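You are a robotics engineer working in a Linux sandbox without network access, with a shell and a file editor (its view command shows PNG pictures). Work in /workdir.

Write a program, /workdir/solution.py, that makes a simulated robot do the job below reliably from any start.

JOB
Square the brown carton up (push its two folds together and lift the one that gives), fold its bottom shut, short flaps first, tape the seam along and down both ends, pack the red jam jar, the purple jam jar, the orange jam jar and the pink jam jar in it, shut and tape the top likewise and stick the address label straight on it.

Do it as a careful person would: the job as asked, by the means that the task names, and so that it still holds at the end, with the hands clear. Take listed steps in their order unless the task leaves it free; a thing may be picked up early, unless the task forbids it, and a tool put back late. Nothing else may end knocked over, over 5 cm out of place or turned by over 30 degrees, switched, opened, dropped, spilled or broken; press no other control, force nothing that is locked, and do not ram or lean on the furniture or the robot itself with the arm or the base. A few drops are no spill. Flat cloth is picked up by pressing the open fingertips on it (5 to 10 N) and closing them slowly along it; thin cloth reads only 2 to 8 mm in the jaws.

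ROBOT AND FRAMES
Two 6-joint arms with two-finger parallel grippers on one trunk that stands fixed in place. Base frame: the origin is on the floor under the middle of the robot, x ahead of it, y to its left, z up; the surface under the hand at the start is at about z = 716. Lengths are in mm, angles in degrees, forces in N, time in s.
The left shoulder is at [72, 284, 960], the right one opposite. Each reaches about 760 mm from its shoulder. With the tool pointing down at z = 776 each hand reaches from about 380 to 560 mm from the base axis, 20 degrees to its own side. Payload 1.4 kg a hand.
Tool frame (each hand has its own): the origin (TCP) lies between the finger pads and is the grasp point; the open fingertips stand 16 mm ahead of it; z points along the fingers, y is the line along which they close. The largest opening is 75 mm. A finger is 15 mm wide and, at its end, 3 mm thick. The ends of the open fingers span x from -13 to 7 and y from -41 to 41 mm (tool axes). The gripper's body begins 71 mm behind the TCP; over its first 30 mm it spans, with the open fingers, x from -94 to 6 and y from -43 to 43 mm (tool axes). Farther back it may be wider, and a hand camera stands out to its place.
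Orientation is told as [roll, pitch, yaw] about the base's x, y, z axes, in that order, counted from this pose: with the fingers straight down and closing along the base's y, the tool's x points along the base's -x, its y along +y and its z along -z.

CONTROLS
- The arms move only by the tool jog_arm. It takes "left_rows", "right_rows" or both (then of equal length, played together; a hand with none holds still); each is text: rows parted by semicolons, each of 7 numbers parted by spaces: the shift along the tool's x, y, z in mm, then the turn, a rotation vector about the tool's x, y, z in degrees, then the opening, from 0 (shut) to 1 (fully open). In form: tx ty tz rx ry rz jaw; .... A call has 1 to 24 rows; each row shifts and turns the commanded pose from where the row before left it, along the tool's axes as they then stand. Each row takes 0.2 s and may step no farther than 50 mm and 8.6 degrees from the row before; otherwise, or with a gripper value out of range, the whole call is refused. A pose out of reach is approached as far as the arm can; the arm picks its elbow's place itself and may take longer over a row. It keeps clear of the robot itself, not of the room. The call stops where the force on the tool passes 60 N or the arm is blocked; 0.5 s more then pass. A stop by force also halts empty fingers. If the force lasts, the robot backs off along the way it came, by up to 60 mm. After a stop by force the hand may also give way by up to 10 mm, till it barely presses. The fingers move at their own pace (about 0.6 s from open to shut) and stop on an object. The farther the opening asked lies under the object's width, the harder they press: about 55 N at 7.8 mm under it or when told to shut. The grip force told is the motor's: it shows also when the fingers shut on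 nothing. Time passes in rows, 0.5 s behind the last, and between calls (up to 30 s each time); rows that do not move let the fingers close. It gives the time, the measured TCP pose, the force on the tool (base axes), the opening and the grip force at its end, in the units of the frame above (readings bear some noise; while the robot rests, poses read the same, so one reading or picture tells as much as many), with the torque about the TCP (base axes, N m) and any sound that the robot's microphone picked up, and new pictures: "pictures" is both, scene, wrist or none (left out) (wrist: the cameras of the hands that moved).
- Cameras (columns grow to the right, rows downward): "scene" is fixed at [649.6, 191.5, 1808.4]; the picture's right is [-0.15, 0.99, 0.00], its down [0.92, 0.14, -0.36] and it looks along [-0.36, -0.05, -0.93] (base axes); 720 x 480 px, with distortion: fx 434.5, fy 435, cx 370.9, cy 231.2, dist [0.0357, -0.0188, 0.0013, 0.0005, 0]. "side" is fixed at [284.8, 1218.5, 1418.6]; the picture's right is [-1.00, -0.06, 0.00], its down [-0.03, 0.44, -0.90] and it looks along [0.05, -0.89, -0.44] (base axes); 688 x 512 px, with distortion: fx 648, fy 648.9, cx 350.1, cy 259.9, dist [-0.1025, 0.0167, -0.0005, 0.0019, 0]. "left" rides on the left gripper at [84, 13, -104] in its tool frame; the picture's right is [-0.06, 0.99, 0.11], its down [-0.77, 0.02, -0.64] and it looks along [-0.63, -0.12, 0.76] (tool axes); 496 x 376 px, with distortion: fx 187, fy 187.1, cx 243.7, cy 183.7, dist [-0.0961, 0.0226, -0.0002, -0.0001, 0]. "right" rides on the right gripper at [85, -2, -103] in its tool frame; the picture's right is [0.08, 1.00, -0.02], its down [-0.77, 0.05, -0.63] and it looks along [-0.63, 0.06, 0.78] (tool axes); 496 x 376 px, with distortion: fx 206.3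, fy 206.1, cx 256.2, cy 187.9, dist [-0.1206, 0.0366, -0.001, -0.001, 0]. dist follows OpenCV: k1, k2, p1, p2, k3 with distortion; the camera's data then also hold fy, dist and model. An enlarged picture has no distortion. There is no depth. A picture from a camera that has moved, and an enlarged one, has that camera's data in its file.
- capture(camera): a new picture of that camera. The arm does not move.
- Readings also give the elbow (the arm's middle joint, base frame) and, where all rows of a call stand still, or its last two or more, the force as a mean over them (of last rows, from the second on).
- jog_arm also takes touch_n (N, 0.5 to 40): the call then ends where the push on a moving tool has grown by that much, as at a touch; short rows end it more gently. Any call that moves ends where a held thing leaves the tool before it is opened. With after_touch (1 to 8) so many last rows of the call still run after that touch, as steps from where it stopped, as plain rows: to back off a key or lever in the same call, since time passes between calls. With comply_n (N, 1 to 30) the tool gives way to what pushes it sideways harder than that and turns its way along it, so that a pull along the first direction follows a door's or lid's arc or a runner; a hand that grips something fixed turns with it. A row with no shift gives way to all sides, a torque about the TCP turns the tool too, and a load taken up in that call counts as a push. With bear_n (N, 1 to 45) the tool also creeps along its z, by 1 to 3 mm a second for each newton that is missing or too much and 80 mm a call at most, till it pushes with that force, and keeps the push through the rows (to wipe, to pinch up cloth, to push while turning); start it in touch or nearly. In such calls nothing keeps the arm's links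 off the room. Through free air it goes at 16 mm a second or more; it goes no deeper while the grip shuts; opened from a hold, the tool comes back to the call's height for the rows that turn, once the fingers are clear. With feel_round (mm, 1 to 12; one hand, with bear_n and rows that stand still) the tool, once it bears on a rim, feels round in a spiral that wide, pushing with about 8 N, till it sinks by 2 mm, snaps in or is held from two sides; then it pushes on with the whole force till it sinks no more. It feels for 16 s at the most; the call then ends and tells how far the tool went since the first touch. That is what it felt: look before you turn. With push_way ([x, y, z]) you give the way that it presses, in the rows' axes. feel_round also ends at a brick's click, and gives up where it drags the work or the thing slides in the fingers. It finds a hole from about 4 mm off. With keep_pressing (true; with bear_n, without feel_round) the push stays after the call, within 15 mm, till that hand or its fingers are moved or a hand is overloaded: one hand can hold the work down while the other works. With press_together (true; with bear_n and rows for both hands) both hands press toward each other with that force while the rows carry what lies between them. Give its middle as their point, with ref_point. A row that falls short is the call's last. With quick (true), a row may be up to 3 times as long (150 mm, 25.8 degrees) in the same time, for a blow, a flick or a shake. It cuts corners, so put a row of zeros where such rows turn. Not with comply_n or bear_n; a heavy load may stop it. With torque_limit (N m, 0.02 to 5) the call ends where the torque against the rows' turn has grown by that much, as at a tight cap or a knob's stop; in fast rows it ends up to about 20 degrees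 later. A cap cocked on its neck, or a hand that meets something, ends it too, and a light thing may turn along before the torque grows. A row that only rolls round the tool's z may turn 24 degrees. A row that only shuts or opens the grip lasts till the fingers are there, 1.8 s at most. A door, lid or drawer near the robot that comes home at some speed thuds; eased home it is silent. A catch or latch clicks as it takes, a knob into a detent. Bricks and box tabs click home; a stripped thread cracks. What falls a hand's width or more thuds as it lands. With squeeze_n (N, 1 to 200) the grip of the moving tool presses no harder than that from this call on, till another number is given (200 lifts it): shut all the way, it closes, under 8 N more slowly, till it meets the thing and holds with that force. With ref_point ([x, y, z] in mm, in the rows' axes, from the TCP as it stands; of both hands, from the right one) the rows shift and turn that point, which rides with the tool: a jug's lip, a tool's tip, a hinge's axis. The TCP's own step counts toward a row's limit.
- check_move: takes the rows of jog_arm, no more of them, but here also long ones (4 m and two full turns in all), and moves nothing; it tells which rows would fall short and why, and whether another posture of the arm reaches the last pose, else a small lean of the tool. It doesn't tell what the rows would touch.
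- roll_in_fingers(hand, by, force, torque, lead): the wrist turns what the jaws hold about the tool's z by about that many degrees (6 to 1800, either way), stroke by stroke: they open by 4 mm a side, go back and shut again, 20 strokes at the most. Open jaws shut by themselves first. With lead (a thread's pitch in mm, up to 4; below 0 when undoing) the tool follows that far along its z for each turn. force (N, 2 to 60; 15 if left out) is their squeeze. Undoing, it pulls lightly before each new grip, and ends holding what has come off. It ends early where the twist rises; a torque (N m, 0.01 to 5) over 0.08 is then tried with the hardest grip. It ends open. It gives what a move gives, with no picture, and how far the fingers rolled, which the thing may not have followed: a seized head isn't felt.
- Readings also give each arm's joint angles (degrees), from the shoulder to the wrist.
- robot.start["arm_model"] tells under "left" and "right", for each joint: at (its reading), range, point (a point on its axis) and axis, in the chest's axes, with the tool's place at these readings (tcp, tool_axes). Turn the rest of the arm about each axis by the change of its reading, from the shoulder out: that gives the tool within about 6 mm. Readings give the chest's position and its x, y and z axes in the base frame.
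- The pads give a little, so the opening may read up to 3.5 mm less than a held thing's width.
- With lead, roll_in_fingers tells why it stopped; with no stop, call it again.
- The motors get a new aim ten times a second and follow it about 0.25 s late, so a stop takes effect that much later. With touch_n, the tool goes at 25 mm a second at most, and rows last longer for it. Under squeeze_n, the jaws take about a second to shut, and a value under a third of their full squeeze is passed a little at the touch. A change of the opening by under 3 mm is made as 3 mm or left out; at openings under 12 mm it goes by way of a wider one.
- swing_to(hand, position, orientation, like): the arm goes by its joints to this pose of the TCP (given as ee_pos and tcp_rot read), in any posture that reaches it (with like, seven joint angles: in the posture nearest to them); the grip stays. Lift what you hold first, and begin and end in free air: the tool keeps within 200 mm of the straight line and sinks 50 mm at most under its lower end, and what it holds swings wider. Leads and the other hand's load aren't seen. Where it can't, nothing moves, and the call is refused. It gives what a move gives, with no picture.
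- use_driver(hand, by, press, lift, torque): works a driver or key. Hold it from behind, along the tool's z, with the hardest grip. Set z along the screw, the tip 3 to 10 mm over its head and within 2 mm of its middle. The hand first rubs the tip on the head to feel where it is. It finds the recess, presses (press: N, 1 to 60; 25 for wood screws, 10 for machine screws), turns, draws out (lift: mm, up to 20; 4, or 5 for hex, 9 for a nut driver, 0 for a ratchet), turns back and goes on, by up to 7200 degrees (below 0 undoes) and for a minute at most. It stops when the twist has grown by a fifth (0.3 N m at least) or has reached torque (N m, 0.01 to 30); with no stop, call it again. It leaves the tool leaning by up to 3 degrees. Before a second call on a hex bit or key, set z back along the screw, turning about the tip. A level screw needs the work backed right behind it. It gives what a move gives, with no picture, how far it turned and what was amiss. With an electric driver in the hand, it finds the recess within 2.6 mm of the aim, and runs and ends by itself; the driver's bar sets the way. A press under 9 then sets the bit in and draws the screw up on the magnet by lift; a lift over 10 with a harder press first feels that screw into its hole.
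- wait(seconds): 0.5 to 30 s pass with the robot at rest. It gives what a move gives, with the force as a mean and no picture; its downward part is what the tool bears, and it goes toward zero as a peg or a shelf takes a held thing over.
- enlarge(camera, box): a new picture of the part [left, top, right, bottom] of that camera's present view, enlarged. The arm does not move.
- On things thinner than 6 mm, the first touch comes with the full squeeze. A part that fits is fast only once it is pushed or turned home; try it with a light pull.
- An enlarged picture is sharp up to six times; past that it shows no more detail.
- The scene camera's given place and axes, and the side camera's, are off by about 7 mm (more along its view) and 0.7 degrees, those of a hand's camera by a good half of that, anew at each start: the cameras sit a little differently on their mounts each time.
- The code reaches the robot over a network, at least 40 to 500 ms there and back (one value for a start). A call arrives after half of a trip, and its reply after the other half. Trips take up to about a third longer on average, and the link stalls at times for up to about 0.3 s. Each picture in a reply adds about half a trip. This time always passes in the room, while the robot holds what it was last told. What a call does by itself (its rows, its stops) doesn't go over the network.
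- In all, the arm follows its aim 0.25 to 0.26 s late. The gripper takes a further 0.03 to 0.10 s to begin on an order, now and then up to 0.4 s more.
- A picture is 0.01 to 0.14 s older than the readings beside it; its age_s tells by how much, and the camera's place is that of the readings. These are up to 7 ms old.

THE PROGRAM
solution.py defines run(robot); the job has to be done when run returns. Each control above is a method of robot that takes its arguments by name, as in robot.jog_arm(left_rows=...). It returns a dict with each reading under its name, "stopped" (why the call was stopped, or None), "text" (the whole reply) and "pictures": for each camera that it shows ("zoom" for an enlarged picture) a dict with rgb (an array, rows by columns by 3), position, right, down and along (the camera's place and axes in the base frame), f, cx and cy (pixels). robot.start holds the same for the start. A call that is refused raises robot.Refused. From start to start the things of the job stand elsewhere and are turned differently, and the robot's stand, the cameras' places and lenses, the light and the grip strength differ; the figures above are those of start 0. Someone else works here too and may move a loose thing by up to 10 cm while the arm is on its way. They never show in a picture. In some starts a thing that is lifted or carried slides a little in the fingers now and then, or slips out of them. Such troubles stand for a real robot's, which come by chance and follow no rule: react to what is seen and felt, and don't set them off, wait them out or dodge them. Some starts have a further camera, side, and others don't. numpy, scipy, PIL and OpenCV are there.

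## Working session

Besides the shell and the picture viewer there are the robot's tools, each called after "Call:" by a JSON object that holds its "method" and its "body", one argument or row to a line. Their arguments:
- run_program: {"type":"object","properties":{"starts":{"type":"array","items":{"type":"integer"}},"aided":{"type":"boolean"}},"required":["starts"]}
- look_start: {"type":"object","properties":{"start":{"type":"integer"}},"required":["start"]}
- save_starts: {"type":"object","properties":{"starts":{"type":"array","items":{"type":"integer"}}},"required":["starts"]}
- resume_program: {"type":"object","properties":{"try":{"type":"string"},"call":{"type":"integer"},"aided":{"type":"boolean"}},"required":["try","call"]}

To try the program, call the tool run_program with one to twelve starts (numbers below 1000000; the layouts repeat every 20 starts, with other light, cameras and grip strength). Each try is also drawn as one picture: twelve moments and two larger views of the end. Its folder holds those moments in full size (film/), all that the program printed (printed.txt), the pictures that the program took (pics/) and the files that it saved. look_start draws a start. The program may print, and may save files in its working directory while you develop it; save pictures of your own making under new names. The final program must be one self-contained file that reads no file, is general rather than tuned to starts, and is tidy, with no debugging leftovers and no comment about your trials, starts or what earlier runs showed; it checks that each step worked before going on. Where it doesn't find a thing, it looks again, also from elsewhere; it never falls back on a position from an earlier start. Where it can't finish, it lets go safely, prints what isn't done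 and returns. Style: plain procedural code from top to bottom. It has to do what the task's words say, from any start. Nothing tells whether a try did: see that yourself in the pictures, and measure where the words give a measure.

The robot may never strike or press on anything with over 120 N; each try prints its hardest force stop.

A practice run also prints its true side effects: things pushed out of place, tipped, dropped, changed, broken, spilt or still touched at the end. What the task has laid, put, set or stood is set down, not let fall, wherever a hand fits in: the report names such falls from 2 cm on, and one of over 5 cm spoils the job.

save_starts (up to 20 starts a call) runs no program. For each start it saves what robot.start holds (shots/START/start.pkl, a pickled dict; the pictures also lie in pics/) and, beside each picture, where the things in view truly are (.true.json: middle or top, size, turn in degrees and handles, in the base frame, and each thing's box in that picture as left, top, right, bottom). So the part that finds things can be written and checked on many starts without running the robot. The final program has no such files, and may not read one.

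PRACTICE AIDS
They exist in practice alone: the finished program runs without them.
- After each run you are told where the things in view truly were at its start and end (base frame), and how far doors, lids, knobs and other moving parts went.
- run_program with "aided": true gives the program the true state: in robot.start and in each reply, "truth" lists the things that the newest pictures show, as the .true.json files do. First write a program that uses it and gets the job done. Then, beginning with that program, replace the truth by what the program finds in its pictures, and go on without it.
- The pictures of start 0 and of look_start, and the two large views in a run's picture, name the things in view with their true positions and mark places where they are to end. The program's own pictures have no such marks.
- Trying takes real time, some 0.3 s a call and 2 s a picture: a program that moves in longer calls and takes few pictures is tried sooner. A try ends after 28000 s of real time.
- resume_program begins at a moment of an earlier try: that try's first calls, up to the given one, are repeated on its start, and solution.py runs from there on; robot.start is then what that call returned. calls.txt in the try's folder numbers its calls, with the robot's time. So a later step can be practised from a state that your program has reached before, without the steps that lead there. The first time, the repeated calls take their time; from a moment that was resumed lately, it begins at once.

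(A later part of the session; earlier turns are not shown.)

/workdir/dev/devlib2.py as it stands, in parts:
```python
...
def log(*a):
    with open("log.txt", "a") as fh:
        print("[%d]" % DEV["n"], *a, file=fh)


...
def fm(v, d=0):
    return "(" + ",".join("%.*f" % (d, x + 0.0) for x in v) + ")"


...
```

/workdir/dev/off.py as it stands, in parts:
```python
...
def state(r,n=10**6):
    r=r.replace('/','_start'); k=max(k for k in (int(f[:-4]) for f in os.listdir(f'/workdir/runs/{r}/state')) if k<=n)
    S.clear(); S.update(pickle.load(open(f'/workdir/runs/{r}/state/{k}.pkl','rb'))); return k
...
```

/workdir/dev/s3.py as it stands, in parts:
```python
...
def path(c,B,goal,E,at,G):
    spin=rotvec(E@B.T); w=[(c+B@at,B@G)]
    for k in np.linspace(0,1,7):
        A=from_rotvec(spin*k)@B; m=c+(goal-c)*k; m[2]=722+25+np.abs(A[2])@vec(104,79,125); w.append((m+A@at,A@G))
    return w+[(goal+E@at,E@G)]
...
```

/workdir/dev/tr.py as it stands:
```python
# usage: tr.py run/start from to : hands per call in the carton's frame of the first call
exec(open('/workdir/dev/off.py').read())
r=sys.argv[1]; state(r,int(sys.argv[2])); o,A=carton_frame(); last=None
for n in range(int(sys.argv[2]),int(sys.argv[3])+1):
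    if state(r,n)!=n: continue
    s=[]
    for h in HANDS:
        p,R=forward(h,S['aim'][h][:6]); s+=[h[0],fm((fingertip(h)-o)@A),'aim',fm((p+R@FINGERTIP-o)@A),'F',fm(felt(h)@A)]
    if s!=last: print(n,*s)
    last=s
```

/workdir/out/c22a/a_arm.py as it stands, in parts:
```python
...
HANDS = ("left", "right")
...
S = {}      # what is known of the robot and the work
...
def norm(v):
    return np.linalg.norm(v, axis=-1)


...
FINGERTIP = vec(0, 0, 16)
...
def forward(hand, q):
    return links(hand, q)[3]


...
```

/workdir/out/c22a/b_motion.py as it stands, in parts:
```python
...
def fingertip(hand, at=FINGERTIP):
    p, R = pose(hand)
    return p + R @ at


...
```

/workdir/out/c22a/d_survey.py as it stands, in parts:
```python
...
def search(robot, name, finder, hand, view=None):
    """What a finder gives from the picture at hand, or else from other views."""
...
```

```bash
cd /workdir && cat dev/rs; cat dev/devlib2.py; python3 dev/tr.py 119/155 328 338
```

```text
#!/bin/bash
# usage: rs "RUN/START@CALL ..." "statements"
cd /workdir
python3 - "$@" <<'P'
import sys
ms,st=sys.argv[1:3]
M=[]
for m in ms.split():
    r,c=m.replace("/","_start").split("@")
    clock=[float(l.split()[1]) for l in open(f"runs/{r}/calls.txt") if l.split()[0]==c][0]
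    M.append((clock,r,int(c)))
body="\n".join("        "+l for l in st.split("\n"))
open('/tmp/drv.py','w').write(f'''

def run(robot):
    robot = begin(robot, min({M!r}, key=lambda m: abs(m[0] - robot.start["clock"]))[1:])
    try:
{body}
    except Trouble as t:
        log("TROUBLE", t, where(t))
    print("calls", DEV["n"], "real", round(time.time() - DEV["t0"]))
''')
print(M)
P
./mk dev/d2.py /tmp/drv.py

import pickle, os, json, time, zlib
from PIL import Image
DEV = {"n": 0, "t0": time.time(), "draw": False, "keep": True, "k": 0, "truth": []}
np.set_printoptions(precision=1, suppress=True, linewidth=200)


def log(*a):
    with open("log.txt", "a") as fh:
        print("[%d]" % DEV["n"], *a, file=fh)


class Counting:
    def __init__(self, robot):
        self._r = robot
        self.start = robot.start
        self.Refused = robot.Refused

    def __getattr__(self, name):
        f = getattr(self._r, name)

        def g(**k):
            if name == "jog_arm" and "sent" in S: save_state()
            r = f(**k)
            DEV["n"] += 1
            if "truth" in r:
                DEV["truth"] = r["truth"]
            for line in r["text"].split("\n"):
                if name in ("jog_arm", "wait") and not line.startswith(("left_", "right_", "clock", "chest", "left joints", "right joints", "stops so")):
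                    log("   >>", line[:200])
            return r
        return g


def save_state():
    os.makedirs("state", exist_ok=True)
    s = dict(S)
    s["reading"] = {k: v for k, v in S["reading"].items() if k not in ("pictures", "truth")}
    if "scene" in s:
        s["scene"] = {k: v for k, v in s["scene"].items() if k != "hues"}
        s["scene"]["rgb"] = s["scene"]["rgb"][:, :, :0]
    pickle.dump(s, open("state/%d.pkl" % DEV["n"], "wb"))


def after_call(reply):
    with open("moves.pkl", "ab") as fh:
        pickle.dump((DEV["n"], reply["clock"], {h: (S["sent"][h], motor_angles(h), S["aim"][h], DEV["tracks"].get(h)) for h in HANDS}, DEV["truth"]), fh)
    save_state()


def begin(robot, resume=None):
    robot = Counting(robot)
    if resume:
        n = max(k for k in (int(f[:-4]) for f in os.listdir("/workdir/runs/%s/state" % resume[0])) if k <= resume[1])
        S.update(pickle.load(open("/workdir/runs/%s/state/%d.pkl" % (resume[0], n), "rb")))
        DEV["n"] = resume[1]; S["unsure"] = S["unsure"] if isinstance(S.get("unsure"), dict) else dict.fromkeys(HANDS, 99); S.setdefault("taken", {}); S.setdefault("failures", 0)
    DEV["truth"] = robot.start.get("truth", [])
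    return robot


def keep_view(view):
    view["n"], view["truth"] = DEV["n"], DEV["truth"]
    if DEV["keep"]:
        os.makedirs("views", exist_ok=True)
        v = dict(view, rgb=cv2.imencode(".jpg", view["rgb"], [cv2.IMWRITE_JPEG_QUALITY, 97, cv2.IMWRITE_JPEG_SAMPLING_FACTOR, cv2.IMWRITE_JPEG_SAMPLING_FACTOR_444])[1], truth=DEV["truth"])
        pickle.dump(v, open("views/%03d_%s.pkl" % (DEV["n"], view["camera"]), "wb"))


def load_view(path):
    v = pickle.load(open(path, "rb"))
    v["rgb"] = cv2.imdecode(v["rgb"], 1)
    return develop(v)


def draw_fit(views, slabs, marks):
    if not DEV["draw"]:
        return
    os.makedirs("my", exist_ok=True)
    for view, (which, local, normal, pixels) in zip(views, marks):
        im = view["rgb"].copy()
        for m, A, h in zip(*slabs):
            ring = np.vstack([np.linspace(a, b, 8) for a, b in (((1, 1, 0), (1, -1, 0)), ((1, -1, 0), (-1, -1, 0)), ((-1, -1, 0), (-1, 1, 0)), ((-1, 1, 0), (1, 1, 0)))])
            uv = project(view, m + (ring * h) @ A.T)
            if np.isfinite(uv).all():
                cv2.polylines(im, [(uv * 8).astype(np.int32)], False, (255, 255, 255), 1, cv2.LINE_AA, 3)
        for p, e in zip(pixels, misfit(view, slabs, (which, local, normal, pixels))):
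            if np.isfinite(p).all():
                cv2.circle(im, tuple(int(round(x)) for x in p), 2, (0, 255, 0) if abs(e) < 2.5 else (255, 0, 255), -1)
        Image.fromarray(im).save("my/%03d_%s.jpg" % (view["n"], view["camera"]), quality=85)


def check_tracks(tracks):
    DEV["tracks"] = {h: t[:, :6].astype(np.float32) for h, t in tracks.items()}
    B = {h: balls(h, tracks[h][:, 6:12], tracks[h][-1, 12]) if h in tracks else balls(h, S["aim"][h][:6], S["aim"][h][6]) for h in HANDS}
    for h, t in tracks.items():
        if DEV.get("lean" + h, 0) > DEV.get("tell lean", 7): log("   ~lean", h[0], DEV["lean" + h])
        DEV["lean" + h] = 0
        m = margin(t[1:, :6])
        if m.min() <= 0:
            log("   !! LIMIT", h, m.argmin(), "/", len(t), t[1 + m.argmin(), 6:12])
        g = box_gap(B[h], *beam(h))
        if g.min() < 1:
            log("   !! BEAM", h, g.argmin(), "/", len(t), round(g.min()))
    g = balls_gap(B["left"], B["right"])
    if g.min() < -8:
        a, b = (B[h][g.argmin()] if h in tracks else B[h] for h in HANDS)
        D = norm(a[:, None, :3] - b[None, :, :3]) - a[:, None, 3] - b[None, :, 3]
        log("   !! HANDS", callers(), fm(np.unravel_index(D.argmin(), D.shape)), g.argmin(), "/", len(g), round(g.min()))
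    g = arms_gap([(h, tracks[h][:, 6:12], tracks[h][-1, 12]) if h in tracks else (h, S["aim"][h][:6], S["aim"][h][6]) for h in HANDS])
    if g.min() < 10:
        log("   !! ARMS", g.argmin(), "/", len(g), round(g.min()))


def callers():
    import traceback
    return [f.name[:8] + ":%d" % f.lineno for f in traceback.extract_stack() if f.name not in ("callers", "check_tracks", "in_rows", "play", "move", "work", "home_in", "follow", "swing", "reach")][-1]


def truth(name):
    for t in DEV["truth"]:
        if t["name"] == name:
            return t


def fm(v, d=0):
    return "(" + ",".join("%.*f" % (d, x + 0.0) for x in v) + ")"


PARTS = ['brown carton'] + ['brown carton %s wall' % w for w in ('right', 'back', 'left')] + ['brown carton %s %s flap' % (w, e) for e in ('bottom', 'top') for w in ('front', 'right', 'back', 'left')]


def true_carton(T=None, guess=None):
    """Carton numbers from the truth (missing flaps keep the guess)."""
    T = {t["name"]: t for t in (DEV["truth"] if T is None else T)}
    x = np.array(S["carton"] if guess is None else guess, float)
    for i, n in enumerate(PARTS):
        if n in T and "now" in T[n]:
            if i > 3: x[3 + i] = T[n]["now"]
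            else: x[SKEW] = 180 - T[n]["now"] if i == 2 else T[n]["now"]
    k = [i for i, n in enumerate(PARTS) if n in T]
    if len(k) < 4: return x * np.nan
    x[:6] = least_squares(lambda y: (carton_slabs(np.r_[y, x[6:]])[0][k] - [T[PARTS[i]]["centre"] for i in k]).ravel().tolist() + [y[5] * .05], x[:6]).x
    return x


def best_true(numbers):
    """The truth, told in the same labels as the given numbers."""
    T = {}
    for t in DEV.get("truths", []): T.update({k["name"]: k for k in t})
    k = [i for i, n in enumerate(PARTS) if n in T]
    if len(k) < 4: return None
    P = np.array([T[PARTS[i]]["centre"] for i in k], float)
    ang = np.array([T[n].get("now", 0.0) if n in T else np.nan for n in PARTS], float)
    sk = np.nanmean([ang[1], 180 - ang[2], ang[3]]) if np.isfinite(ang[1:4]).any() else numbers[SKEW]
    best = None
    for walls, swap, skew in (((0, 1, 2, 3), 0, sk), ((2, 3, 0, 1), 0, sk), ((0, 3, 2, 1), 1, 180 - sk), ((2, 1, 0, 3), 1, 180 - sk)):
        src = list(walls) + [4 + 4 * swap + w for w in walls] + [8 - 4 * swap + w for w in walls]
        x = np.r_[numbers[:6], skew, np.nan_to_num(ang[src[4:]])]
        mine = [src.index(i) for i in k]
        r = least_squares(lambda y: np.r_[(carton_slabs(np.r_[y, x[6:]])[0][mine] - P).ravel(), (y[5] - numbers[5]) * (30 if abs(numbers[4]) > 60 else .05)], x[:6])
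        c = norm(carton_slabs(x)[0][mine] - P).mean() + 3 * np.sqrt(r.cost / len(k))
        if best is None or c < best[0]: best = c, np.r_[r.x, skew, ang[src[4:]]]
    return best[1]


def brief(x):
    return fm(x[:3]) + " y%.0f t%.0f r%.0f sk%.0f " % tuple(x[3:7]) + fm(x[7:11]) + fm(x[11:])


def tell_carton(views, numbers, doubt, cover, shares):
    DEV["truths"] = [v["truth"] for v in views]
    t = best_true(numbers)
    with open("fits.pkl", "ab") as fh:
        pickle.dump(([(v["n"], v["camera"]) for v in views], S["carton"].copy(), doubt, numbers, t), fh)
    log("see", len(views), brief(numbers), fm(shares, 2), "sd%.1f" % np.sqrt(cover[0, 0] + cover[1, 1]), "" if t is None else "ERR " + brief(numbers - t))


def hands():
    return " ".join("%s%s F%s g%.0f" % (h[0].upper(), fm(fingertip(h) - UP * S["table"]), fm(felt(h)), opening(h)) for h in HANDS)


def peek(robot, tag, cams=("scene",)):
    if not DEV.get("peek", True) or "truth" not in robot.start:
        return log("@", tag, hands())
    DEV["truths"] = [look(robot, c, *((carton_slabs(S["carton"])[0].mean(axis=0), 300) if c == "scene" else ()))["truth"] for c in cams]
    t = best_true(S["carton"])
    log("@", tag, "" if t is None else brief(t), hands())


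def leaned(hand, n):
    DEV["lean" + hand] = max(DEV.get("lean" + hand, 0), n)


def peek_gun(robot, tag, frame=None):
    o = []
    if DEV.get("peek", True) and "truth" in robot.start:
        DEV["truths"] = [look(robot, "left" if frame is None else "scene")["truth"]]
        t = truth("red tape gun")
        if t: o = ["gun", fm(t["centre"]), "y%.0f t%.0f" % (t["yaw"], t["tilt"])]
        c = best_true(S["carton"]) if t and frame is not None else None
        if c is not None:
            C, m = about(2, c[YAW]), carton_slabs(np.nan_to_num(c))[0][:4].mean(axis=0)
            o = ["gun", fm((t["centre"] - m) @ C - 3 * Y), "y%.0f t%.0f" % (wrap(t["yaw"] - c[YAW], 180), t["tilt"]), "carton", fm((m - frame[0]) @ frame[1]), "y%.0f" % (c[YAW] - S["carton"][YAW])]
        if t and len(S["load"]["left"][0]):
            p, R = pose("left"); o += ["in hand", fm(S["in hand"][1].T @ (R.T @ (t["centre"] - p) - S["in hand"][0]))]
    if frame is not None:
        at = S["in hand"][0] + S["in hand"][1] @ (ROLLER + vec(0, -2.5, 2))
        o += ["roller", fm((fingertip("left", at) - frame[0]) @ frame[1]), "F", fm(felt("left", at) @ frame[1]), "R", fm((fingertip("right") - frame[0]) @ frame[1])]
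    log("@", tag, *o, "g%.1f" % opening("left"), S["heard"][-4:])


def tell_lid(view, value, lid):
    T = [(norm(vec(*t["centre"][:2]) - lid[:2]), k, t) for k, t in enumerate(t for t in view["truth"] if t["name"] == "jam jar")]
    e = min(T, key=lambda x: x[0]) if T else None
    log("lid " if view["camera"] == "scene" else "LID", "%.2f" % value, fm(lid, 1), *(("#%d" % e[1], "ERR", fm(vec(*lid[:3]) - (*e[2]["centre"][:2], e[2]["foot_top_z"][1]))) if e else ()))


def peek_jars(robot, tag, frame=None):
    o = []
    if DEV.get("peek", True) and "truth" in robot.start:
        look(robot, "right")
        p, R = pose("right")
        for k, t in enumerate(t for t in DEV["truth"] if t["name"] == "jam jar"):
            if norm(t["centre"] - p) < 50: o += ["in hand #%d" % k, fm((t["centre"] - p) @ R)]
            if frame and norm(t["centre"] - frame[0]) < 110: o += [fm((t["centre"] - frame[0]) @ frame[1]) + "t%.0f z%.0f" % (t["tilt"], t["foot_top_z"][0] - S["table"])]
    log("@", tag, *o, "g%.1f" % opening("right"), "F", fm(felt("right")))


def peek_label(robot, tag, frame=None):
    o = []
    if DEV.get("peek", True) and "truth" in robot.start:
        look(robot, "scene", fingertip("left") if frame is None else frame[0], 160)
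        if not truth("address label"): look(robot, "left")
        t = truth("address label")
        if t: o = [fm(t["centre"] if frame is None else (t["centre"] - frame[0]) @ frame[1]), "y%.0f t%.0f" % (wrap(t["yaw"] + 90 - (S["label"][2] if frame is None else S["carton"][YAW]), 180), t["tilt"]), t["foot_top_z"]]
    log("@", tag, *o, hands())


def where(e):
    import traceback
    return " ".join("%s:%d" % (f.name, f.lineno) for f in traceback.extract_tb(e.__traceback__)[1:])


def tell_fold(robot, frame, pair, angle, force, lag):
    o = []
    if DEV.get("peek", True) and "truth" in robot.start:
        DEV["truths"] = [look(robot, "scene", frame[0], 220)["truth"]]
        c = best_true(S["carton"])
        if c is not None:
            C, m = about(2, c[YAW]), carton_slabs(np.nan_to_num(c))[0][:4].mean(axis=0)
            o = [fm(c[TOP]), "at", fm((m - frame[0]) @ frame[1]), "ytrs", fm((c[YAW] - atan(*frame[1][1::-1, 0]), c[4] - 90, c[5], c[6] - 90))] + [one[0][0] + fm((fingertip(one[0], one[5]) - m) @ C) for one in pair]
    log("  fold %d F%.1f lag %.0f" % (angle, force, lag), *o, *["F" + fm(felt(one[0], one[5]) @ frame[1]) for one in pair])


def felt(hand, at=FINGERTIP):
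    """The force with which a point of the tool pushes, from how far the joints give."""
    q = posture(hand)
    return np.linalg.lstsq(jacobian(hand, q, at) / SPRINGS[:, None], np.radians(S["aim"][hand][:6] - q), rcond=None)[0]
330 l (-26,119,89) aim (-25,118,90) F (0,0,0) r (-26,-118,89) aim (-25,-118,90) F (-1,0,0)
331 l (-26,119,89) aim (-25,119,90) F (-0,1,1) r (-26,-118,88) aim (-26,-118,90) F (0,-0,1)
332 l (-26,76,-57) aim (-23,51,-31) F (-0,-5,-0) r (-27,-74,-59) aim (-30,-51,-53) F (-0,4,0)
333 l (-18,49,91) aim (-18,48,94) F (0,1,1) r (-47,-63,70) aim (-45,-60,77) F (0,0,1)
335 l (51,37,4) aim (52,36,4) F (-0,-1,-1) r (22,-68,-11) aim (22,-68,-12) F (1,0,-0)
336 l (61,101,103) aim (60,101,106) F (0,2,1) r (15,-141,104) aim (14,-142,106) F (-0,-0,1)
337 l (-18,187,163) aim (-18,186,166) F (-0,1,2) r (-224,12,166) aim (-227,10,166) F (-0,-0,0)
```

```bash
cd /workdir && cat dev/tr.py; cat src/e_plan.py; grep -n "=====" runs/119_start147/log.txt | head -12; sed -n '/===== 5/,/===== 6/p' runs/119_start147/log.txt | head -40
```

```text
# usage: tr.py run/start from to : hands per call in the carton's frame of the first call
exec(open('/workdir/dev/off.py').read())
r=sys.argv[1]; state(r,int(sys.argv[2])); o,A=carton_frame(); last=None
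for n in range(int(sys.argv[2]),int(sys.argv[3])+1):
    if state(r,n)!=n: continue
    s=[]
    for h in HANDS:
        p,R=forward(h,S['aim'][h][:6]); s+=[h[0],fm((fingertip(h)-o)@A),'aim',fm((p+R@FINGERTIP-o)@A),'F',fm(felt(h)@A)]
    if s!=last: print(n,*s)
    last=s


# ---------------------------------------------------------------- holds, and places that leave room for them

def hold(hand, point, R, jaw=0.0, push=0 * UP, at=FINGERTIP):
    """What a hand is to do, told in the axes of the thing that it works on."""
    return hand, point, R, jaw, push, at


def shifted(holds, by, back=0.0):
    """Holds moved aside and drawn back along the fingers, without their push."""
    return [hold(hand, point + by - back * R[:, 2], R, jaw, at=at) for hand, point, R, jaw, _, at in holds]


def with_jaw(holds, jaw):
    return [(*one[:3], jaw, *one[4:]) for one in holds]


def opposed(left, right, squeeze):
    """Two holds that also squeeze along the level line between them."""
    line = unit((right[1] - left[1]) * (1, 1, 0)) * squeeze
    return [(*one[:4], one[4] + side * line, one[5]) for one, side in ((left, 1), (right, -1))]


ROOM = (0 * X, np.eye(3))


def moved(frame, holds):
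    """Holds on a thing, told in the axes in which its frame is."""
    origin, A = frame
    return [(hand, origin + A @ point, A @ R, jaw, A @ push, at) for hand, point, R, jaw, push, at in holds]


def waypoints(frame, holds):
    ways = {}
    for one in moved(frame, holds):
        ways.setdefault(one[0], []).append(tip(*one))
    return ways


def reach(robot, frame, holds, **options):
    """Swings the hands to a hold each."""
    swing(robot, **{hand: way[0] for hand, way in waypoints(frame, holds).items()}, **options)


def work(robot, frame, *stages, step=12.0, **options):
    """Moves the hands through their holds, stage by stage."""
    move(robot, **waypoints(frame, sum(stages, [])), step=step, **options)


def lag_of(frame, one):
    """How far a hand has yet to go to a hold."""
    return one[1] - (fingertip(one[0], one[5]) - frame[0]) @ frame[1]


def home_in(robot, frame, holds, touch=0 * X, step=8.0, **options):
    """Moves a hand through holds and on, till it has made up its lag behind the last one.
    Gives the frame, moved to where the hand met the thing in the direction of a touch."""
    hand, point, R, jaw, push, at = holds[-1]
    work(robot, frame, holds, step=step, **options)
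    lead = 0 * X
    for _ in range(4):
        lag = lag_of(frame, holds[-1])
        met = touch * (lag @ touch)
        log("   lag", fm(lag))  #DEV
        if norm(lag) > 45:
            break
        if norm(lag - met) < 6:
            return frame[0] - frame[1] @ met, frame[1]
        lead = lead + 0.8 * (lag - met)
        work(robot, frame, [hold(hand, point + lead, R, jaw, push, at)], step=step)
    if norm(lag - met) > 15:
        raise Trouble("the hand is held back")
    return frame[0] - frame[1] @ met, frame[1]


def approach(robot, frame, holds, locate):
    """Brings the hands near a thing and looks again from there, till it has stayed where it was. Gives its frame."""
    for _ in range(4):
        reach(robot, frame, holds)
        before, frame = frame, locate(robot)
        if norm(frame[0] - before[0]) < 10 and norm(rotvec(before[1].T @ frame[1])) < 6:
            reach(robot, frame, holds)
            return frame
    raise Trouble("the thing does not stay in its place")


def take_up(frame, holds, spheres, weight=0.0, middle=FINGERTIP):
    """Notes what a hand has taken with a hold: its balls and middle in the tool's axes, and where it can be put back."""
    hand = holds[0][0]
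    S["load"][hand], S["taken"][hand] = (spheres, weight * UP, middle), moved(frame, holds)


def let_loose(hand):
    S["load"][hand] = EMPTY
    S["taken"].pop(hand, None)


def sweep(first, last, step=8):
    return np.linspace(first, last, 2 + int(abs(last - first) / step))


def grid(*ranges):
    return np.stack(np.meshgrid(*ranges, indexing="ij"), axis=-1).reshape(-1, len(ranges)).astype(float)


def placed(places, local):
    """Balls given in a thing's own axes, for each x, y and yaw of it on the table."""
    return carried(places * (1, 1, 0) + UP * S["table"], about(2, places[..., 2]), local)


def best_place(places, bulk, stages, but=(), cost=0.0, leeway=15):
    """The place of a thing that leaves most room round its bulk and for the hands at the stages of a step, and that room.
    Degrees to a joint's limit count like millimetres. Hands that may lean have some leeway at the beam."""
    A, spheres = about(2, places[:, 2]), placed(places, bulk)

    def postures(hand, point, R, jaw, push, at):
        q = joints(hand, places * (1, 1, 0) + UP * S["table"] + A @ (point - R @ at), A @ R)
        return hand, q, q + give(hand, q, push * UP, at), jaw

    stages = [[postures(*one) for one in stage] for stage in stages]
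    least = np.vstack([room(spheres, None, but)[1:], (on_map(S["on table"], spheres) + 6 * bulk[:, 2]).min(axis=1),
                       *[slack(q).min(axis=1) + 20 for stage in stages for _, _, q, _ in stage]]).min(axis=0).clip(None, 30)
    checked = np.zeros(len(places), bool)
    while not checked[best := (least - cost).argmax()]:
        some = np.argsort(np.where(checked, np.inf, cost - least))[:60]
        checked[some] = True
        for stage in stages:
            arms, asked = [balls(hand, q[some], jaw) for hand, q, _, jaw in stage], [(hand, q[some], jaw) for hand, _, q, jaw in stage]
            gaps = [room(arm, None, but)[2:] for arm in arms] + [box_gap(balls(*one), *beam(one[0])) + leeway for one in asked]
            gaps += [balls_gap(*arms) + 14, arms_gap(asked)] if len(arms) == 2 else []
            least[some] = np.vstack([least[some], *gaps]).min(axis=0)
    return places[best], least[best]


def ease(holds, but=("carton",)):
    """The least room that holds, told in the room's axes, leave the hands."""
    arms = [(hand, joints(hand, point - R @ at, R), jaw) for hand, point, R, jaw, _, at in holds]
    return min(min(slack(q).min() + 20, room(balls(hand, q, jaw), hand, but)[1:].min() + 10) for hand, q, jaw in arms)


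def easiest(options, stages_of, enough=25, but=("carton",)):
    """The first option whose stages leave the hands enough room, or else most."""
    return max(options, key=lambda option: min(ease(sum(stages_of(option), []), but), enough))
1:[0] ===== 0 find the things 0
64:[63] ===== 1 lay the tape gun ready 130
68:[77] ===== 2 square the carton up 187
86:[117] ===== 3 stand the carton up 403
92:[128] ===== 4 shut and tape the bottom 451
161:[243] ===== 5 turn the carton over 958
166:[261] ===== 6 set the carton ready 1026
175:[285] ===== 7 pack the red jam jar 1077
197:[316] ===== 8 pack the purple jam jar 1172
219:[349] ===== 9 pack the orange jam jar 1267
237:[383] ===== 10 pack the pink jam jar 1362
267:[430] ===== 11 shut and tape the top 1485
[243] ===== 5 turn the carton over 958
[247] see 3 (385,30,848) y30 t90 r0 sk89 (0,0,0,0)(91,90,88,90) (0.73,0.73) sd0.7 
[252]    ~lean r 9
[257] see 3 (298,-13,774) y30 t89 r0 sk90 (90,90,90,90)(-7,-0,-4,0) (0.23,0.92) sd0.5 
[260] feeler (1,-1,-2)
[261] ===== 6 set the carton ready 1026
```

```bash
cd /workdir && cat dev/off.py; cat > dev/turn1.py <<'P'
exec(open('/workdir/dev/off.py').read())
import glob,re
for d in sorted(glob.glob('/workdir/runs/*_start*')):
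    rn=int(d.split('/')[-1][:3])
    if rn<int(sys.argv[1]) or not os.path.exists(d+'/log.txt'): continue
    L=open(d+'/log.txt').read()
    m=re.search(r'\[(\d+)\] ===== 5',L); m2=re.search(r'\[(\d+)\] feeler',L)
    if not m or not m2: continue
    a,b=int(m.group(1)),int(m2.group(1))
    r=d.split('/')[-1].replace('_start','/')
    out=[]
    try:
        for n in range(a,b):
            if state(r,n)!=n: continue
            pl,pr=fingertip('left'),fingertip('right')
            al,ar=[ (lambda pR:pR[0]+pR[1]@FINGERTIP)(forward(h,S['aim'][h][:6])) for h in HANDS]
            s="%d:%d/%d z%d"%(n,norm(pl-pr),norm(al-ar),(pl+pr)[2]/2-S['table'])
            if norm(al-ar)<150 and (not out or out[-1].split(':')[1]!=s.split(':')[1]): out.append(s)
    except Exception as e:
        print(r,'ERR',e); continue
    see=re.findall(r'see \d \((.*?)\) y(\S+)',L[m.start():m2.start()])
    print(r,' | '.join(out),'spot',fm(S['spot']),see[0],see[-1])
P
python3 dev/turn1.py 98
```

```text
import glob,sys,os
for _f in sorted(glob.glob('/workdir/src/[a-y]_*.py'))+['/workdir/dev/devlib2.py']: exec(compile(open(_f).read(),_f,'exec'))
os.makedirs('/tmp/w',exist_ok=True); os.chdir('/tmp/w'); os.system('rm -rf /tmp/w/my /tmp/w/log.txt /tmp/w/moves.pkl')
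def read_pose(h): return vec(*S['reading'][h+'_ee_pos']),Rotation.from_euler('xyz',S['reading'][h+'_tcp_rot'],degrees=True).as_matrix()@DOWN_POSE
def loads(f):
    with open(f,'rb') as fh:
        while True:
            try: yield pickle.load(fh)
            except EOFError: return
class Fake:
    Refused=Exception
    def __init__(s,n):
        s.start=pickle.load(open('/workdir/shots/%d/start.pkl'%n,'rb')); s.r=dict(s.start); S['reading']=s.r; s.p={h:read_pose(h) for h in HANDS}
    def capture(s,camera):
        pic=dict(s.start['pictures'][camera])
        if camera in HANDS:
            k=S['reading']; S['reading']=s.start; p0,R0=read_pose(camera); S['reading']=k; p,R=s.p[camera]; D=R@R0.T
            pic['position']=p+D@(pic['position']-p0)
            for k in ('right','down','along'): pic[k]=D@pic[k]
        return dict(s.r,pictures={camera:pic})
    def enlarge(s,camera,box): return dict(s.r,pictures={'zoom':s.start['pictures'][camera]})
    def swing_to(s,**k): return dict(s.r)
    def wait(s,seconds): s.r['clock']+=seconds; return dict(s.r)
    def jog_arm(s,**k):
        for h in HANDS:
            if h+'_rows' not in k: continue
            rows=np.array([r.split() for r in k[h+'_rows'].split(';')],float); assert len(rows)<=24 and norm(rows[:,:3]).max()<=50 and norm(rows[:,3:6]).max()<=8.6,rows
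            p,R=s.p[h]
            for r in rows: p,R=p+R@r[:3],R@from_rotvec(r[3:6])
            s.p[h]=p,R; s.r[h+'_ee_pos']=list(p); s.r[h+'_tcp_rot']=list(Rotation.from_matrix(R@DOWN_POSE).as_euler('xyz',degrees=True)); s.r[h+'_finger_gap']=75*r[6]
        s.r['clock']+=len(rows)*.2+.8; s.r['text']='clock'
        return dict(s.r)
def state(r,n=10**6):
    r=r.replace('/','_start'); k=max(k for k in (int(f[:-4]) for f in os.listdir(f'/workdir/runs/{r}/state')) if k<=n)
    S.clear(); S.update(pickle.load(open(f'/workdir/runs/{r}/state/{k}.pkl','rb'))); return k
def pair(a,b):
    g=norm(a[:,None,:3]-b[None,:,:3])-a[:,None,3]-b[None,:,3]; return '%.0f%s'%(g.min(),fm(np.unravel_index(g.argmin(),g.shape)))
def onto(a,slabs):
    g=np.array([box_gap(a[:,None],*s) for s in zip(*slabs)]); return ' '.join('s%d:%.0f(b%d)'%(k,x.min(),x.argmin()) for k,x in enumerate(g) if x.min()<15)
098/54 281:156/111 z65 | 282:127/113 z200 | 284:74/110 z182 spot (450,-20,32) ('401,52,840', '31') ('342,-9,766', '36')
098/83 294:156/110 z64 | 295:125/114 z204 | 297:77/112 z169 spot (400,-30,36) ('350,31,852', '35') ('367,35,779', '39')
098/85 296:155/115 z64 | 297:155/116 z187 | 299:156/114 z109 spot (420,10,32) ('380,81,848', '30') ('355,54,775', '38')
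098/86 287:156/111 z65 | 288:156/116 z190 | 290:155/114 z118 spot (430,-40,28) ('389,34,848', '33') ('388,20,775', '29')
098/88 277:155/113 z64 | 278:155/114 z188 | 280:148/113 z111 spot (420,-40,32) ('384,27,852', '30') ('360,8,780', '33')
098/89 287:158/114 z64 | 288:157/115 z187 | 290:158/114 z111 spot (430,-10,28) ('394,61,833', '28') ('369,38,759', '32')
098/91 284:157/105 z65 | 285:156/113 z187 | 287:156/111 z112 spot (390,-50,40) ('327,12,854', '44') ('325,-9,781', '42')
098/92 302:157/108 z63 | 303:118/115 z205 | 305:115/113 z122 spot (430,-40,28) ('372,32,836', '38') ('503,87,763', '42')
098/97 280:156/113 z64 | 281:155/115 z187 | 283:110/113 z147 spot (420,-40,28) ('374,32,850', '29') ('392,-17,777', '13')
098/98 293:147/108 z66 | 294:150/113 z188 | 296:141/111 z116 spot (420,-40,32) ('363,24,839', '37') ('374,7,766', '39')
099/101 260:157/110 z64 | 261:124/115 z203 | 263:82/114 z168 spot (430,-40,28) ('375,20,847', '35') ('400,6,774', '24')
099/102 262:157/110 z64 | 263:155/112 z188 | 265:157/109 z114 spot (450,10,36) ('401,66,843', '35') ('387,52,770', '43')
099/103 250:158/110 z64 | 251:157/114 z188 | 253:156/112 z113 spot (400,-30,36) ('350,29,853', '37') ('339,13,780', '39')
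099/104 256:157/113 z65 | 257:157/115 z186 | 259:155/113 z119 spot (410,-30,32) ('368,36,853', '30') ('345,11,781', '38')
099/105 246:154/112 z65 | 247:129/116 z199 | 249:81/114 z166 spot (420,10,32) ('365,83,849', '33') ('414,53,775', '40')
099/106 275:158/113 z63 | 276:157/116 z186 | 278:157/114 z115 spot (430,-40,28) ('389,33,850', '29') ('377,12,778', '31')
099/107 247:152/114 z64 | 248:152/116 z190 | 250:151/114 z113 spot (420,-40,28) ('380,31,849', '27') ('365,20,777', '30')
099/108 243:153/109 z66 | 244:155/114 z188 | 246:150/112 z112 spot (420,-40,32) ('374,22,852', '40') ('370,14,779', '32')
099/109 254:157/110 z65 | 255:157/115 z188 | 257:155/113 z118 spot (430,-30,28) ('371,47,835', '34') ('381,26,762', '30')
099/111 388:156/109 z64 | 389:156/114 z188 | 391:156/112 z113 spot (390,-60,36) ('348,13,853', '43') ('334,-12,780', '37')
099/67 243:155/113 z65 | 244:154/115 z187 | 246:152/113 z116 spot (430,-40,28) ('386,25,848', '27') ('369,9,776', '36')
099/90 309:157/114 z64 | 310:156/116 z188 | 312:158/114 z110 spot (410,70,36) ('382,140,844', '36') ('341,105,772', '43')
100/110 260:156/116 z64 | 261:154/116 z187 | 263:155/114 z110 spot (410,70,36) ('366,138,846', '34') ('346,112,773', '41')
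100/112 269:157/113 z64 | 270:157/115 z187 | 272:155/113 z109 spot (430,-40,28) ('391,32,836', '29') ('374,16,762', '29')
100/113 246:156/109 z64 | 247:155/113 z187 | 249:155/111 z110 spot (400,30,40) ('346,92,839', '39') ('336,77,766', '41')
100/114 245:156/111 z65 | 246:123/113 z202 | 248:108/111 z149 spot (450,-20,32) ('397,54,841', '33') ('425,-6,767', '19')
100/115 254:152/107 z65 | 255:157/113 z186 | 257:77/110 z170 spot (450,-10,32) ('391,56,835', '39') ('427,29,762', '27')
100/116 253:155/111 z64 | 254:123/114 z205 | 256:83/112 z168 spot (440,-20,32) ('381,45,835', '34') ('389,85,762', '38')
100/117 260:159/113 z63 | 261:158/115 z187 | 263:159/113 z109 spot (420,-40,28) ('374,29,848', '28') ('360,14,775', '31')
100/118 263:151/113 z65 | 264:150/113 z189 | 266:137/111 z121 spot (420,-40,32) ('383,33,837', '28') ('364,3,765', '39')
100/119 255:157/113 z63 | 256:157/115 z187 | 258:116/113 z133 spot (450,30,32) ('391,102,847', '34') ('423,124,774', '24')
100/120 295:157/106 z65 | 296:157/114 z186 | 298:155/112 z117 spot (410,10,36) ('353,73,841', '41') ('349,53,768', '41')
100/131 265:156/106 z64 | 266:155/113 z187 | 268:154/111 z116 spot (390,-50,40) ('330,4,854', '44') ('332,-4,781', '41')
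100/140 274:156/109 z65 | 275:156/114 z188 | 277:154/113 z115 spot (410,20,36) ('355,82,842', '38') ('355,72,768', '39')
110/121 251:154/113 z65 | 252:154/116 z188 | 254:153/114 z115 spot (430,-40,28) ('385,27,849', '29') ('371,13,776', '34')
110/122 254:158/111 z65 | 255:157/112 z188 | 257:156/109 z120 spot (450,20,36) ('404,84,844', '34') ('391,63,772', '44')
110/123 280:157/108 z64 | 281:156/114 z188 | 283:155/112 z114 spot (400,-30,36) ('340,28,851', '38') ('344,17,778', '39')
110/124 256:156/109 z65 | 257:155/114 z186 | 259:153/113 z117 spot (410,-40,32) ('356,17,854', '39') ('359,14,781', '34')
110/126 246:156/113 z64 | 247:156/116 z187 | 249:154/114 z114 spot (430,-40,28) ('386,28,850', '30') ('385,18,778', '30')
110/127 255:155/112 z64 | 256:155/115 z186 | 258:154/114 z111 spot (430,-40,28) ('374,27,849', '31') ('377,16,776', '30')
110/128 247:154/109 z64 | 248:154/114 z187 | 250:149/112 z113 spot (420,-40,32) ('368,22,851', '39') ('372,13,778', '34')
110/129 247:159/113 z63 | 248:158/115 z186 | 250:156/113 z116 spot (430,-40,28) ('392,35,834', '27') ('386,20,762', '29')
110/130 257:158/108 z63 | 258:155/115 z188 | 260:158/113 z110 spot (400,80,40) ('345,146,844', '42') ('325,110,771', '45')
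110/132 256:156/110 z64 | 257:155/115 z188 | 259:151/113 z113 spot (430,-40,28) ('377,29,837', '34') ('377,12,763', '29')
110/133 252:156/107 z63 | 253:156/113 z186 | 255:154/111 z117 spot (400,30,40) ('346,93,838', '46') ('341,73,765', '45')
119/147 249:155/112 z64 | 250:130/115 z201 | 252:81/114 z173 spot (430,-40,28) ('385,30,848', '30') ('298,-13,774', '30')
119/153 256:156/108 z64 | 257:155/113 z187 | 259:78/111 z174 spot (400,40,40) ('341,103,837', '41') ('342,35,764', '36')
119/154 253:145/110 z69 | 254:155/113 z187 | 256:145/110 z113 spot (450,-20,32) ('407,51,841', '34') ('373,13,768', '33')
119/155 332:150/104 z66 | 333:117/112 z204 | 335:109/109 z121 spot (450,30,36) ('376,87,837', '46') ('543,144,763', '0')
119/156 256:157/113 z64 | 257:157/114 z189 | 259:156/112 z115 spot (440,-30,32) ('397,37,835', '30') ('378,17,762', '39')
119/157 250:157/110 z64 | 251:156/115 z186 | 253:112/113 z145 spot (420,-40,28) ('367,27,849', '35') ('385,-56,775', '24')
119/158 253:152/112 z65 | 254:136/113 z197 | 256:80/111 z175 spot (420,-40,32) ('380,29,839', '30') ('285,-47,766', '41')
119/159 252:158/113 z63 | 253:156/115 z187 | 255:79/113 z175 spot (450,30,32) ('398,98,848', '32') ('370,41,774', '38')
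119/160 273:157/107 z64 | 274:156/114 z188 | 276:77/112 z174 spot (410,10,36) ('351,75,841', '39') ('346,11,768', '35')
119/170 253:156/112 z64 | 254:155/114 z189 | 256:157/112 z111 spot (420,90,40) ('361,152,846', '40') ('347,125,773', '44')
119/171 259:158/105 z64 | 260:157/113 z187 | 262:156/111 z116 spot (390,-50,40) ('324,5,855', '47') ('329,-5,781', '42')
119/173 245:157/107 z64 | 246:157/113 z188 | 248:155/111 z112 spot (400,30,40) ('345,97,838', '41') ('334,71,765', '43')
```

```bash
cd /workdir && cat dev/d2.py | head -60; grep -n "HALF_HIGH\b.*=\|^FLAP\|FINGERTIP =" src/*.py | head; sed -n 1,202p src/a_arm.py
```

```text
def part2(robot):
    S["spot"], m = work_spot()
    log("spot", fm(S["spot"]), round(m))
    stand_up(robot)
    set_right(robot)


def part3(robot):
    S["things"]["zone"] = [(*lying(S["spot"] - (0, 0, 6), 100), vec(125, 100, 100))]
    S["park"], m = gun_park()
    S["things"].pop("zone")
    take_gun(robot, False)
    lay_gun(robot, False, S["park"])


def part4(robot):
    fold_short_flaps(robot)
    fold_long_flaps(robot)


def part5(robot):
    take_gun(robot, True)
    tape_seam(robot)
    lay_gun(robot, True, S["park"])


def inspect(robot):
    middle, A = carton_frame()
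    for hand, end in (("right", -1), ("left", 1)):
        pts = middle + grid([end * 104], (-40, 0, 40), (-20, 20, 50)) @ A.T
        view = look(robot, hand)
        q = np.random.default_rng(1).uniform((-80, -15, 40, -78, 15, -112), (80, 85, 165, 78, 165, 112), (20000, 6))
        q = q[room(balls(hand, q), hand).min(axis=0) > 25]
        p, R = forward(hand, view["arms"][hand][0])
        eye, C = R.T @ (view["eye"] - p), R.T @ view["axes"]
        p, R = forward(hand, q)
        eyes, along = p + R @ eye, R @ C[:, 2]
        away = eyes - pts.mean(axis=0)
        score = (unit(away) @ (end * A[:, 0])) / norm(away).clip(200) * ((-unit(away) * along).sum(axis=1) > 0.85) * ((-unit(away) * (R @ C[:, 1])).sum(axis=1) < -0.15)
        swing(robot, **{other(hand): aside(other(hand))})
        swing(robot, **{hand: (*forward(hand, q[score.argmax()]), 0.0)})
        look(robot, hand); log("inspect", hand)
    overview(robot); look(robot, "scene", middle, 180); log("inspect")


def after_failure(robot, k, last=99):
    def first(robot):
        if not S["failures"]: raise Trouble("resumed")
        STEPS[k][1](robot)
    for name, step in [(STEPS[k][0], first)] + STEPS[k + 1:last + 1]:
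        log("=====", name)
        if not attempt(robot, name, step): return log("NOT DONE")
    log("ALL DONE")
src/a_arm.py:99:FINGERTIP = vec(0, 0, 16)
src/c_vision.py:255:HALF_LONG, HALF_SHORT, HALF_HIGH, FLAP = 101.75, 76.75, 48.2, 76.2
"""Squares up a carton, tapes its bottom, packs four jam jars, tapes its top and sticks the label on."""
import itertools
import math
import re

import cv2
import numpy as np
from scipy.optimize import least_squares
from scipy.spatial.transform import Rotation

HANDS = ("left", "right")
X, Y, UP = np.eye(3)
S = {}      # what is known of the robot and the work


class Trouble(Exception):
    """A step that could not be done."""


# ---------------------------------------------------------------- geometry

def vec(*parts):
    return np.array(parts, float)


def norm(v):
    return np.linalg.norm(v, axis=-1)


def unit(v):
    return v / np.maximum(norm(v), 1e-9)[..., None]


def sin(angle):
    return np.sin(np.radians(angle))


def cos(angle):
    return np.cos(np.radians(angle))


def atan(y, x):
    return np.degrees(np.arctan2(y, x))


def wrap(angle, period=360.0):
    return (angle + period / 2) % period - period / 2


def rotvec(R):
    return np.degrees(cv2.Rodrigues(R)[0].ravel())


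def from_rotvec(v):
    return cv2.Rodrigues(np.radians(v))[0]


def turn(axis, angle):
    return from_rotvec(unit(axis) * angle)


def about(k, angles):
    """Rotations about the k-th axis, one for each angle."""
    R = np.zeros(np.shape(angles) + (3, 3))
    i, j, c, s = (k + 1) % 3, (k + 2) % 3, cos(angles), sin(angles)
    R[..., k, k], R[..., i, i], R[..., j, j], R[..., j, i], R[..., i, j] = 1, c, c, s, -s
    return R


def axes(z, x):
    """Tool axes with the fingers along z and the tool's x nearest to the given way."""
    z = unit(z)
    x = unit(x - z * (x @ z))
    return np.column_stack([x, np.cross(z, x), z])


def lean(way, angle, x):
    """Tool axes with the fingers turned by an angle from straight down toward a level way."""
    return axes(unit(way) * sin(angle) - UP * cos(angle), x)


def box_gap(spheres, middle, A, half):
    """The least distance from balls (x, y, z, radius) to a box."""
    d = np.abs((spheres[..., :3] - middle) @ A) - half
    return (norm(np.maximum(d, 0)) + np.minimum(d.max(axis=-1), 0) - spheres[..., 3]).min(axis=-1)


def balls_gap(one, other):
    one, other = one[..., :, None, :], other[..., None, :, :]
    return (norm(one[..., :3] - other[..., :3]) - one[..., 3] - other[..., 3]).min(axis=(-1, -2))


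# ---------------------------------------------------------------- the arms

DOWN_POSE = np.diag([-1.0, 1.0, -1.0])
BASE = {"left": vec(60, 300, 960), "right": vec(60, -300, 960)}
LOWEST, HIGHEST = vec(-140, -88, 16, -88, 2, -118), vec(140, 118, 175, 88, 178, 118)
SPRINGS = vec(80, 80, 80, 10, 10, 10)       # N m for a radian that a joint gives
FINGERTIP = vec(0, 0, 16)
BEAM = (vec(30, 0, 862), vec(140, 410, 32))
EMPTY = (np.zeros((0, 4)), 0 * UP, FINGERTIP)       # a hand's load: its balls, the force that bears it, and where
HAND_BALLS = np.array([(0, 0, 4, 10), (-10, 0, -20, 18), (-16, 0, -46, 23), (-48, 0, -44, 22), (-78, 0, -56, 22),
                       (-12, 26, -75, 19), (-12, -26, -75, 19), (-76, 26, -75, 19), (-76, -26, -75, 19),
                       (-44, 0, -105, 32), (-44, 0, -140, 31), (-44, 0, -172, 31),
                       (25, 0, -118, 10), (55, 0, -118, 10), (91, 0, -116, 22)], float)
WRIST_BALLS = np.array([(68, 0, -4, 32), (67, 0, 20, 32), (27, 0, 60, 32), (0, 0, 74, 46)], float)
FOREARM_BALLS = np.array([(10, 0, 35, 38), (10, 0, 70, 33), (0, 0, 125, 39), (0, 40, 195, 40), (0, -40, 195, 40), (-48, 26, 233, 47), (-48, -26, 233, 47)], float)
ARM, LIMB = slice(19, 34), slice(34)        # which balls cover an arm without and with its hand


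def other(hand):
    return HANDS[hand == "left"]


def joints(hand, p, R):
    """Joint angles for a tool pose; out of reach, the elbow is told beyond its limit."""
    origin, tilt = S["base"][hand]
    w = (p - 166.3 * R[..., 2] - 44 * R[..., 0] - origin) @ tilt
    swivel = atan(w[..., 1], w[..., 0])
    A = about(2, -swivel) @ tilt.T @ R
    pitch = atan(-A[..., 0, 2], -A[..., 2, 2])
    side = np.degrees(np.arcsin(np.clip(A[..., 1, 2], -1, 1)))
    B = DOWN_POSE @ about(0, -side) @ about(1, -pitch) @ A
    r, h = np.hypot(w[..., 0], w[..., 1]) - 20 + 74 * sin(pitch), w[..., 2] + 74 * cos(pitch)
    d = np.hypot(r, h)
    bend = np.degrees(np.arccos(np.clip((d * d - 264 ** 2 - 252.24 ** 2) / (2 * 264 * 252.24), -1, 1)))
    shoulder = atan(r, h) - atan(252.24 * sin(bend), 264 + 252.24 * cos(bend))
    elbow = bend + 13.76 - np.maximum(d - 516.24, 0) / 4
    return np.stack([swivel, shoulder, elbow, 180 + pitch - shoulder - elbow, 90 - side, atan(B[..., 1, 0], B[..., 0, 0])], axis=-1)


def links(hand, q):
    """The elbow, and the places and axes of the forearm's end, the wrist and the tool."""
    origin, tilt = S["base"][hand]
    swivel = tilt @ about(2, q[..., 0])
    elbow = origin + 20 * swivel[..., 0] + 264 * (swivel @ about(1, q[..., 1]))[..., 2]
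    F = swivel @ about(1, q[..., 1] + q[..., 2] - 180)
    knuckle, A = elbow + F @ vec(60, 0, -245), F @ about(1, q[..., 3])
    wrist = knuckle - 74 * A[..., 2]
    R = A @ about(0, 90 - q[..., 4]) @ DOWN_POSE @ about(2, q[..., 5])
    return elbow, (knuckle, F), (wrist, A), (wrist + 166.3 * R[..., 2] + 44 * R[..., 0], R)


def forward(hand, q):
    return links(hand, q)[3]


def margin(q):
    """Degrees left to the nearest joint limit."""
    return np.minimum(q - LOWEST, HIGHEST - q).min(axis=-1)


def carried(origin, A, local):
    """Balls (x, y, z, radius) given in a frame, told in the room's axes."""
    middles = origin[..., None, :] + local[:, :3] @ np.swapaxes(A, -1, -2)
    return np.concatenate([middles, np.broadcast_to(local[:, 3:], middles.shape[:-1] + (1,))], axis=-1)


def balls(hand, q, jaw=0.0):
    """Balls that cover a hand, its arm, and what it holds."""
    elbow, forearm, wrist, tool = links(hand, q)
    spread = vec(0, 37 * jaw, 0, 0)
    parts = [carried(*tool, np.vstack([HAND_BALLS[:4] + spread, HAND_BALLS[:4] - spread, HAND_BALLS[4:]])),
             carried(*wrist, WRIST_BALLS), carried(*forearm, FOREARM_BALLS)]
    parts += [carried(elbow + t * (BASE[hand] - elbow), np.eye(3), vec(0, 0, 0, 44)[None]) for t in (0.2, 0.4, 0.6, 0.8)]
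    return np.concatenate(parts + [carried(*tool, S["load"][hand][0])], axis=-2)


def jacobian(hand, q, at):
    """Metres for a radian that a point of the tool moves with each joint."""
    p, R = forward(hand, q[..., None, :] + 0.01 * np.eye(7, 6))
    point = p + R @ at
    return (point[..., :6, :] - point[..., 6:, :]) / 1000 / math.radians(0.01)


def give(hand, q, push, at):
    """By how much the soft joints give when a point of the tool pushes with a force."""
    return np.degrees(jacobian(hand, q, at) @ push / SPRINGS)


def misread(hand, q):
    """By how much the joints' true angles differ from the motors': an offset, and the play that the arm's weight takes up."""
    _, (knuckle, _), (wrist, A), (p, R) = links(hand, q)
    palm = p + R @ vec(-36, 0, -100)
    levers = [(np.cross(UP, palm - hinge) * axis).sum(axis=-1) for hinge, axis in ((knuckle, A[..., 1]), (wrist, -A[..., 0]), (wrist, R[..., 2]))]
    return S["offsets"][hand] + 0.25 * np.tanh(np.stack(levers, axis=-1) / vec(10, 12, 6)) @ np.eye(6)[3:]


def rectified(hand, p, R):
    """A pose told by the robot, moved along with the arm's true base."""
    origin, tilt = S["base"][hand]
    return origin + tilt @ (p - BASE[hand]), tilt @ R


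def motor_angles(hand):
    R = Rotation.from_euler("xyz", S["reading"][hand + "_tcp_rot"], degrees=True).as_matrix() @ DOWN_POSE
    return joints(hand, *rectified(hand, vec(*S["reading"][hand + "_ee_pos"]), R))


def posture(hand):
    q = motor_angles(hand)
    return q + misread(hand, q)
```

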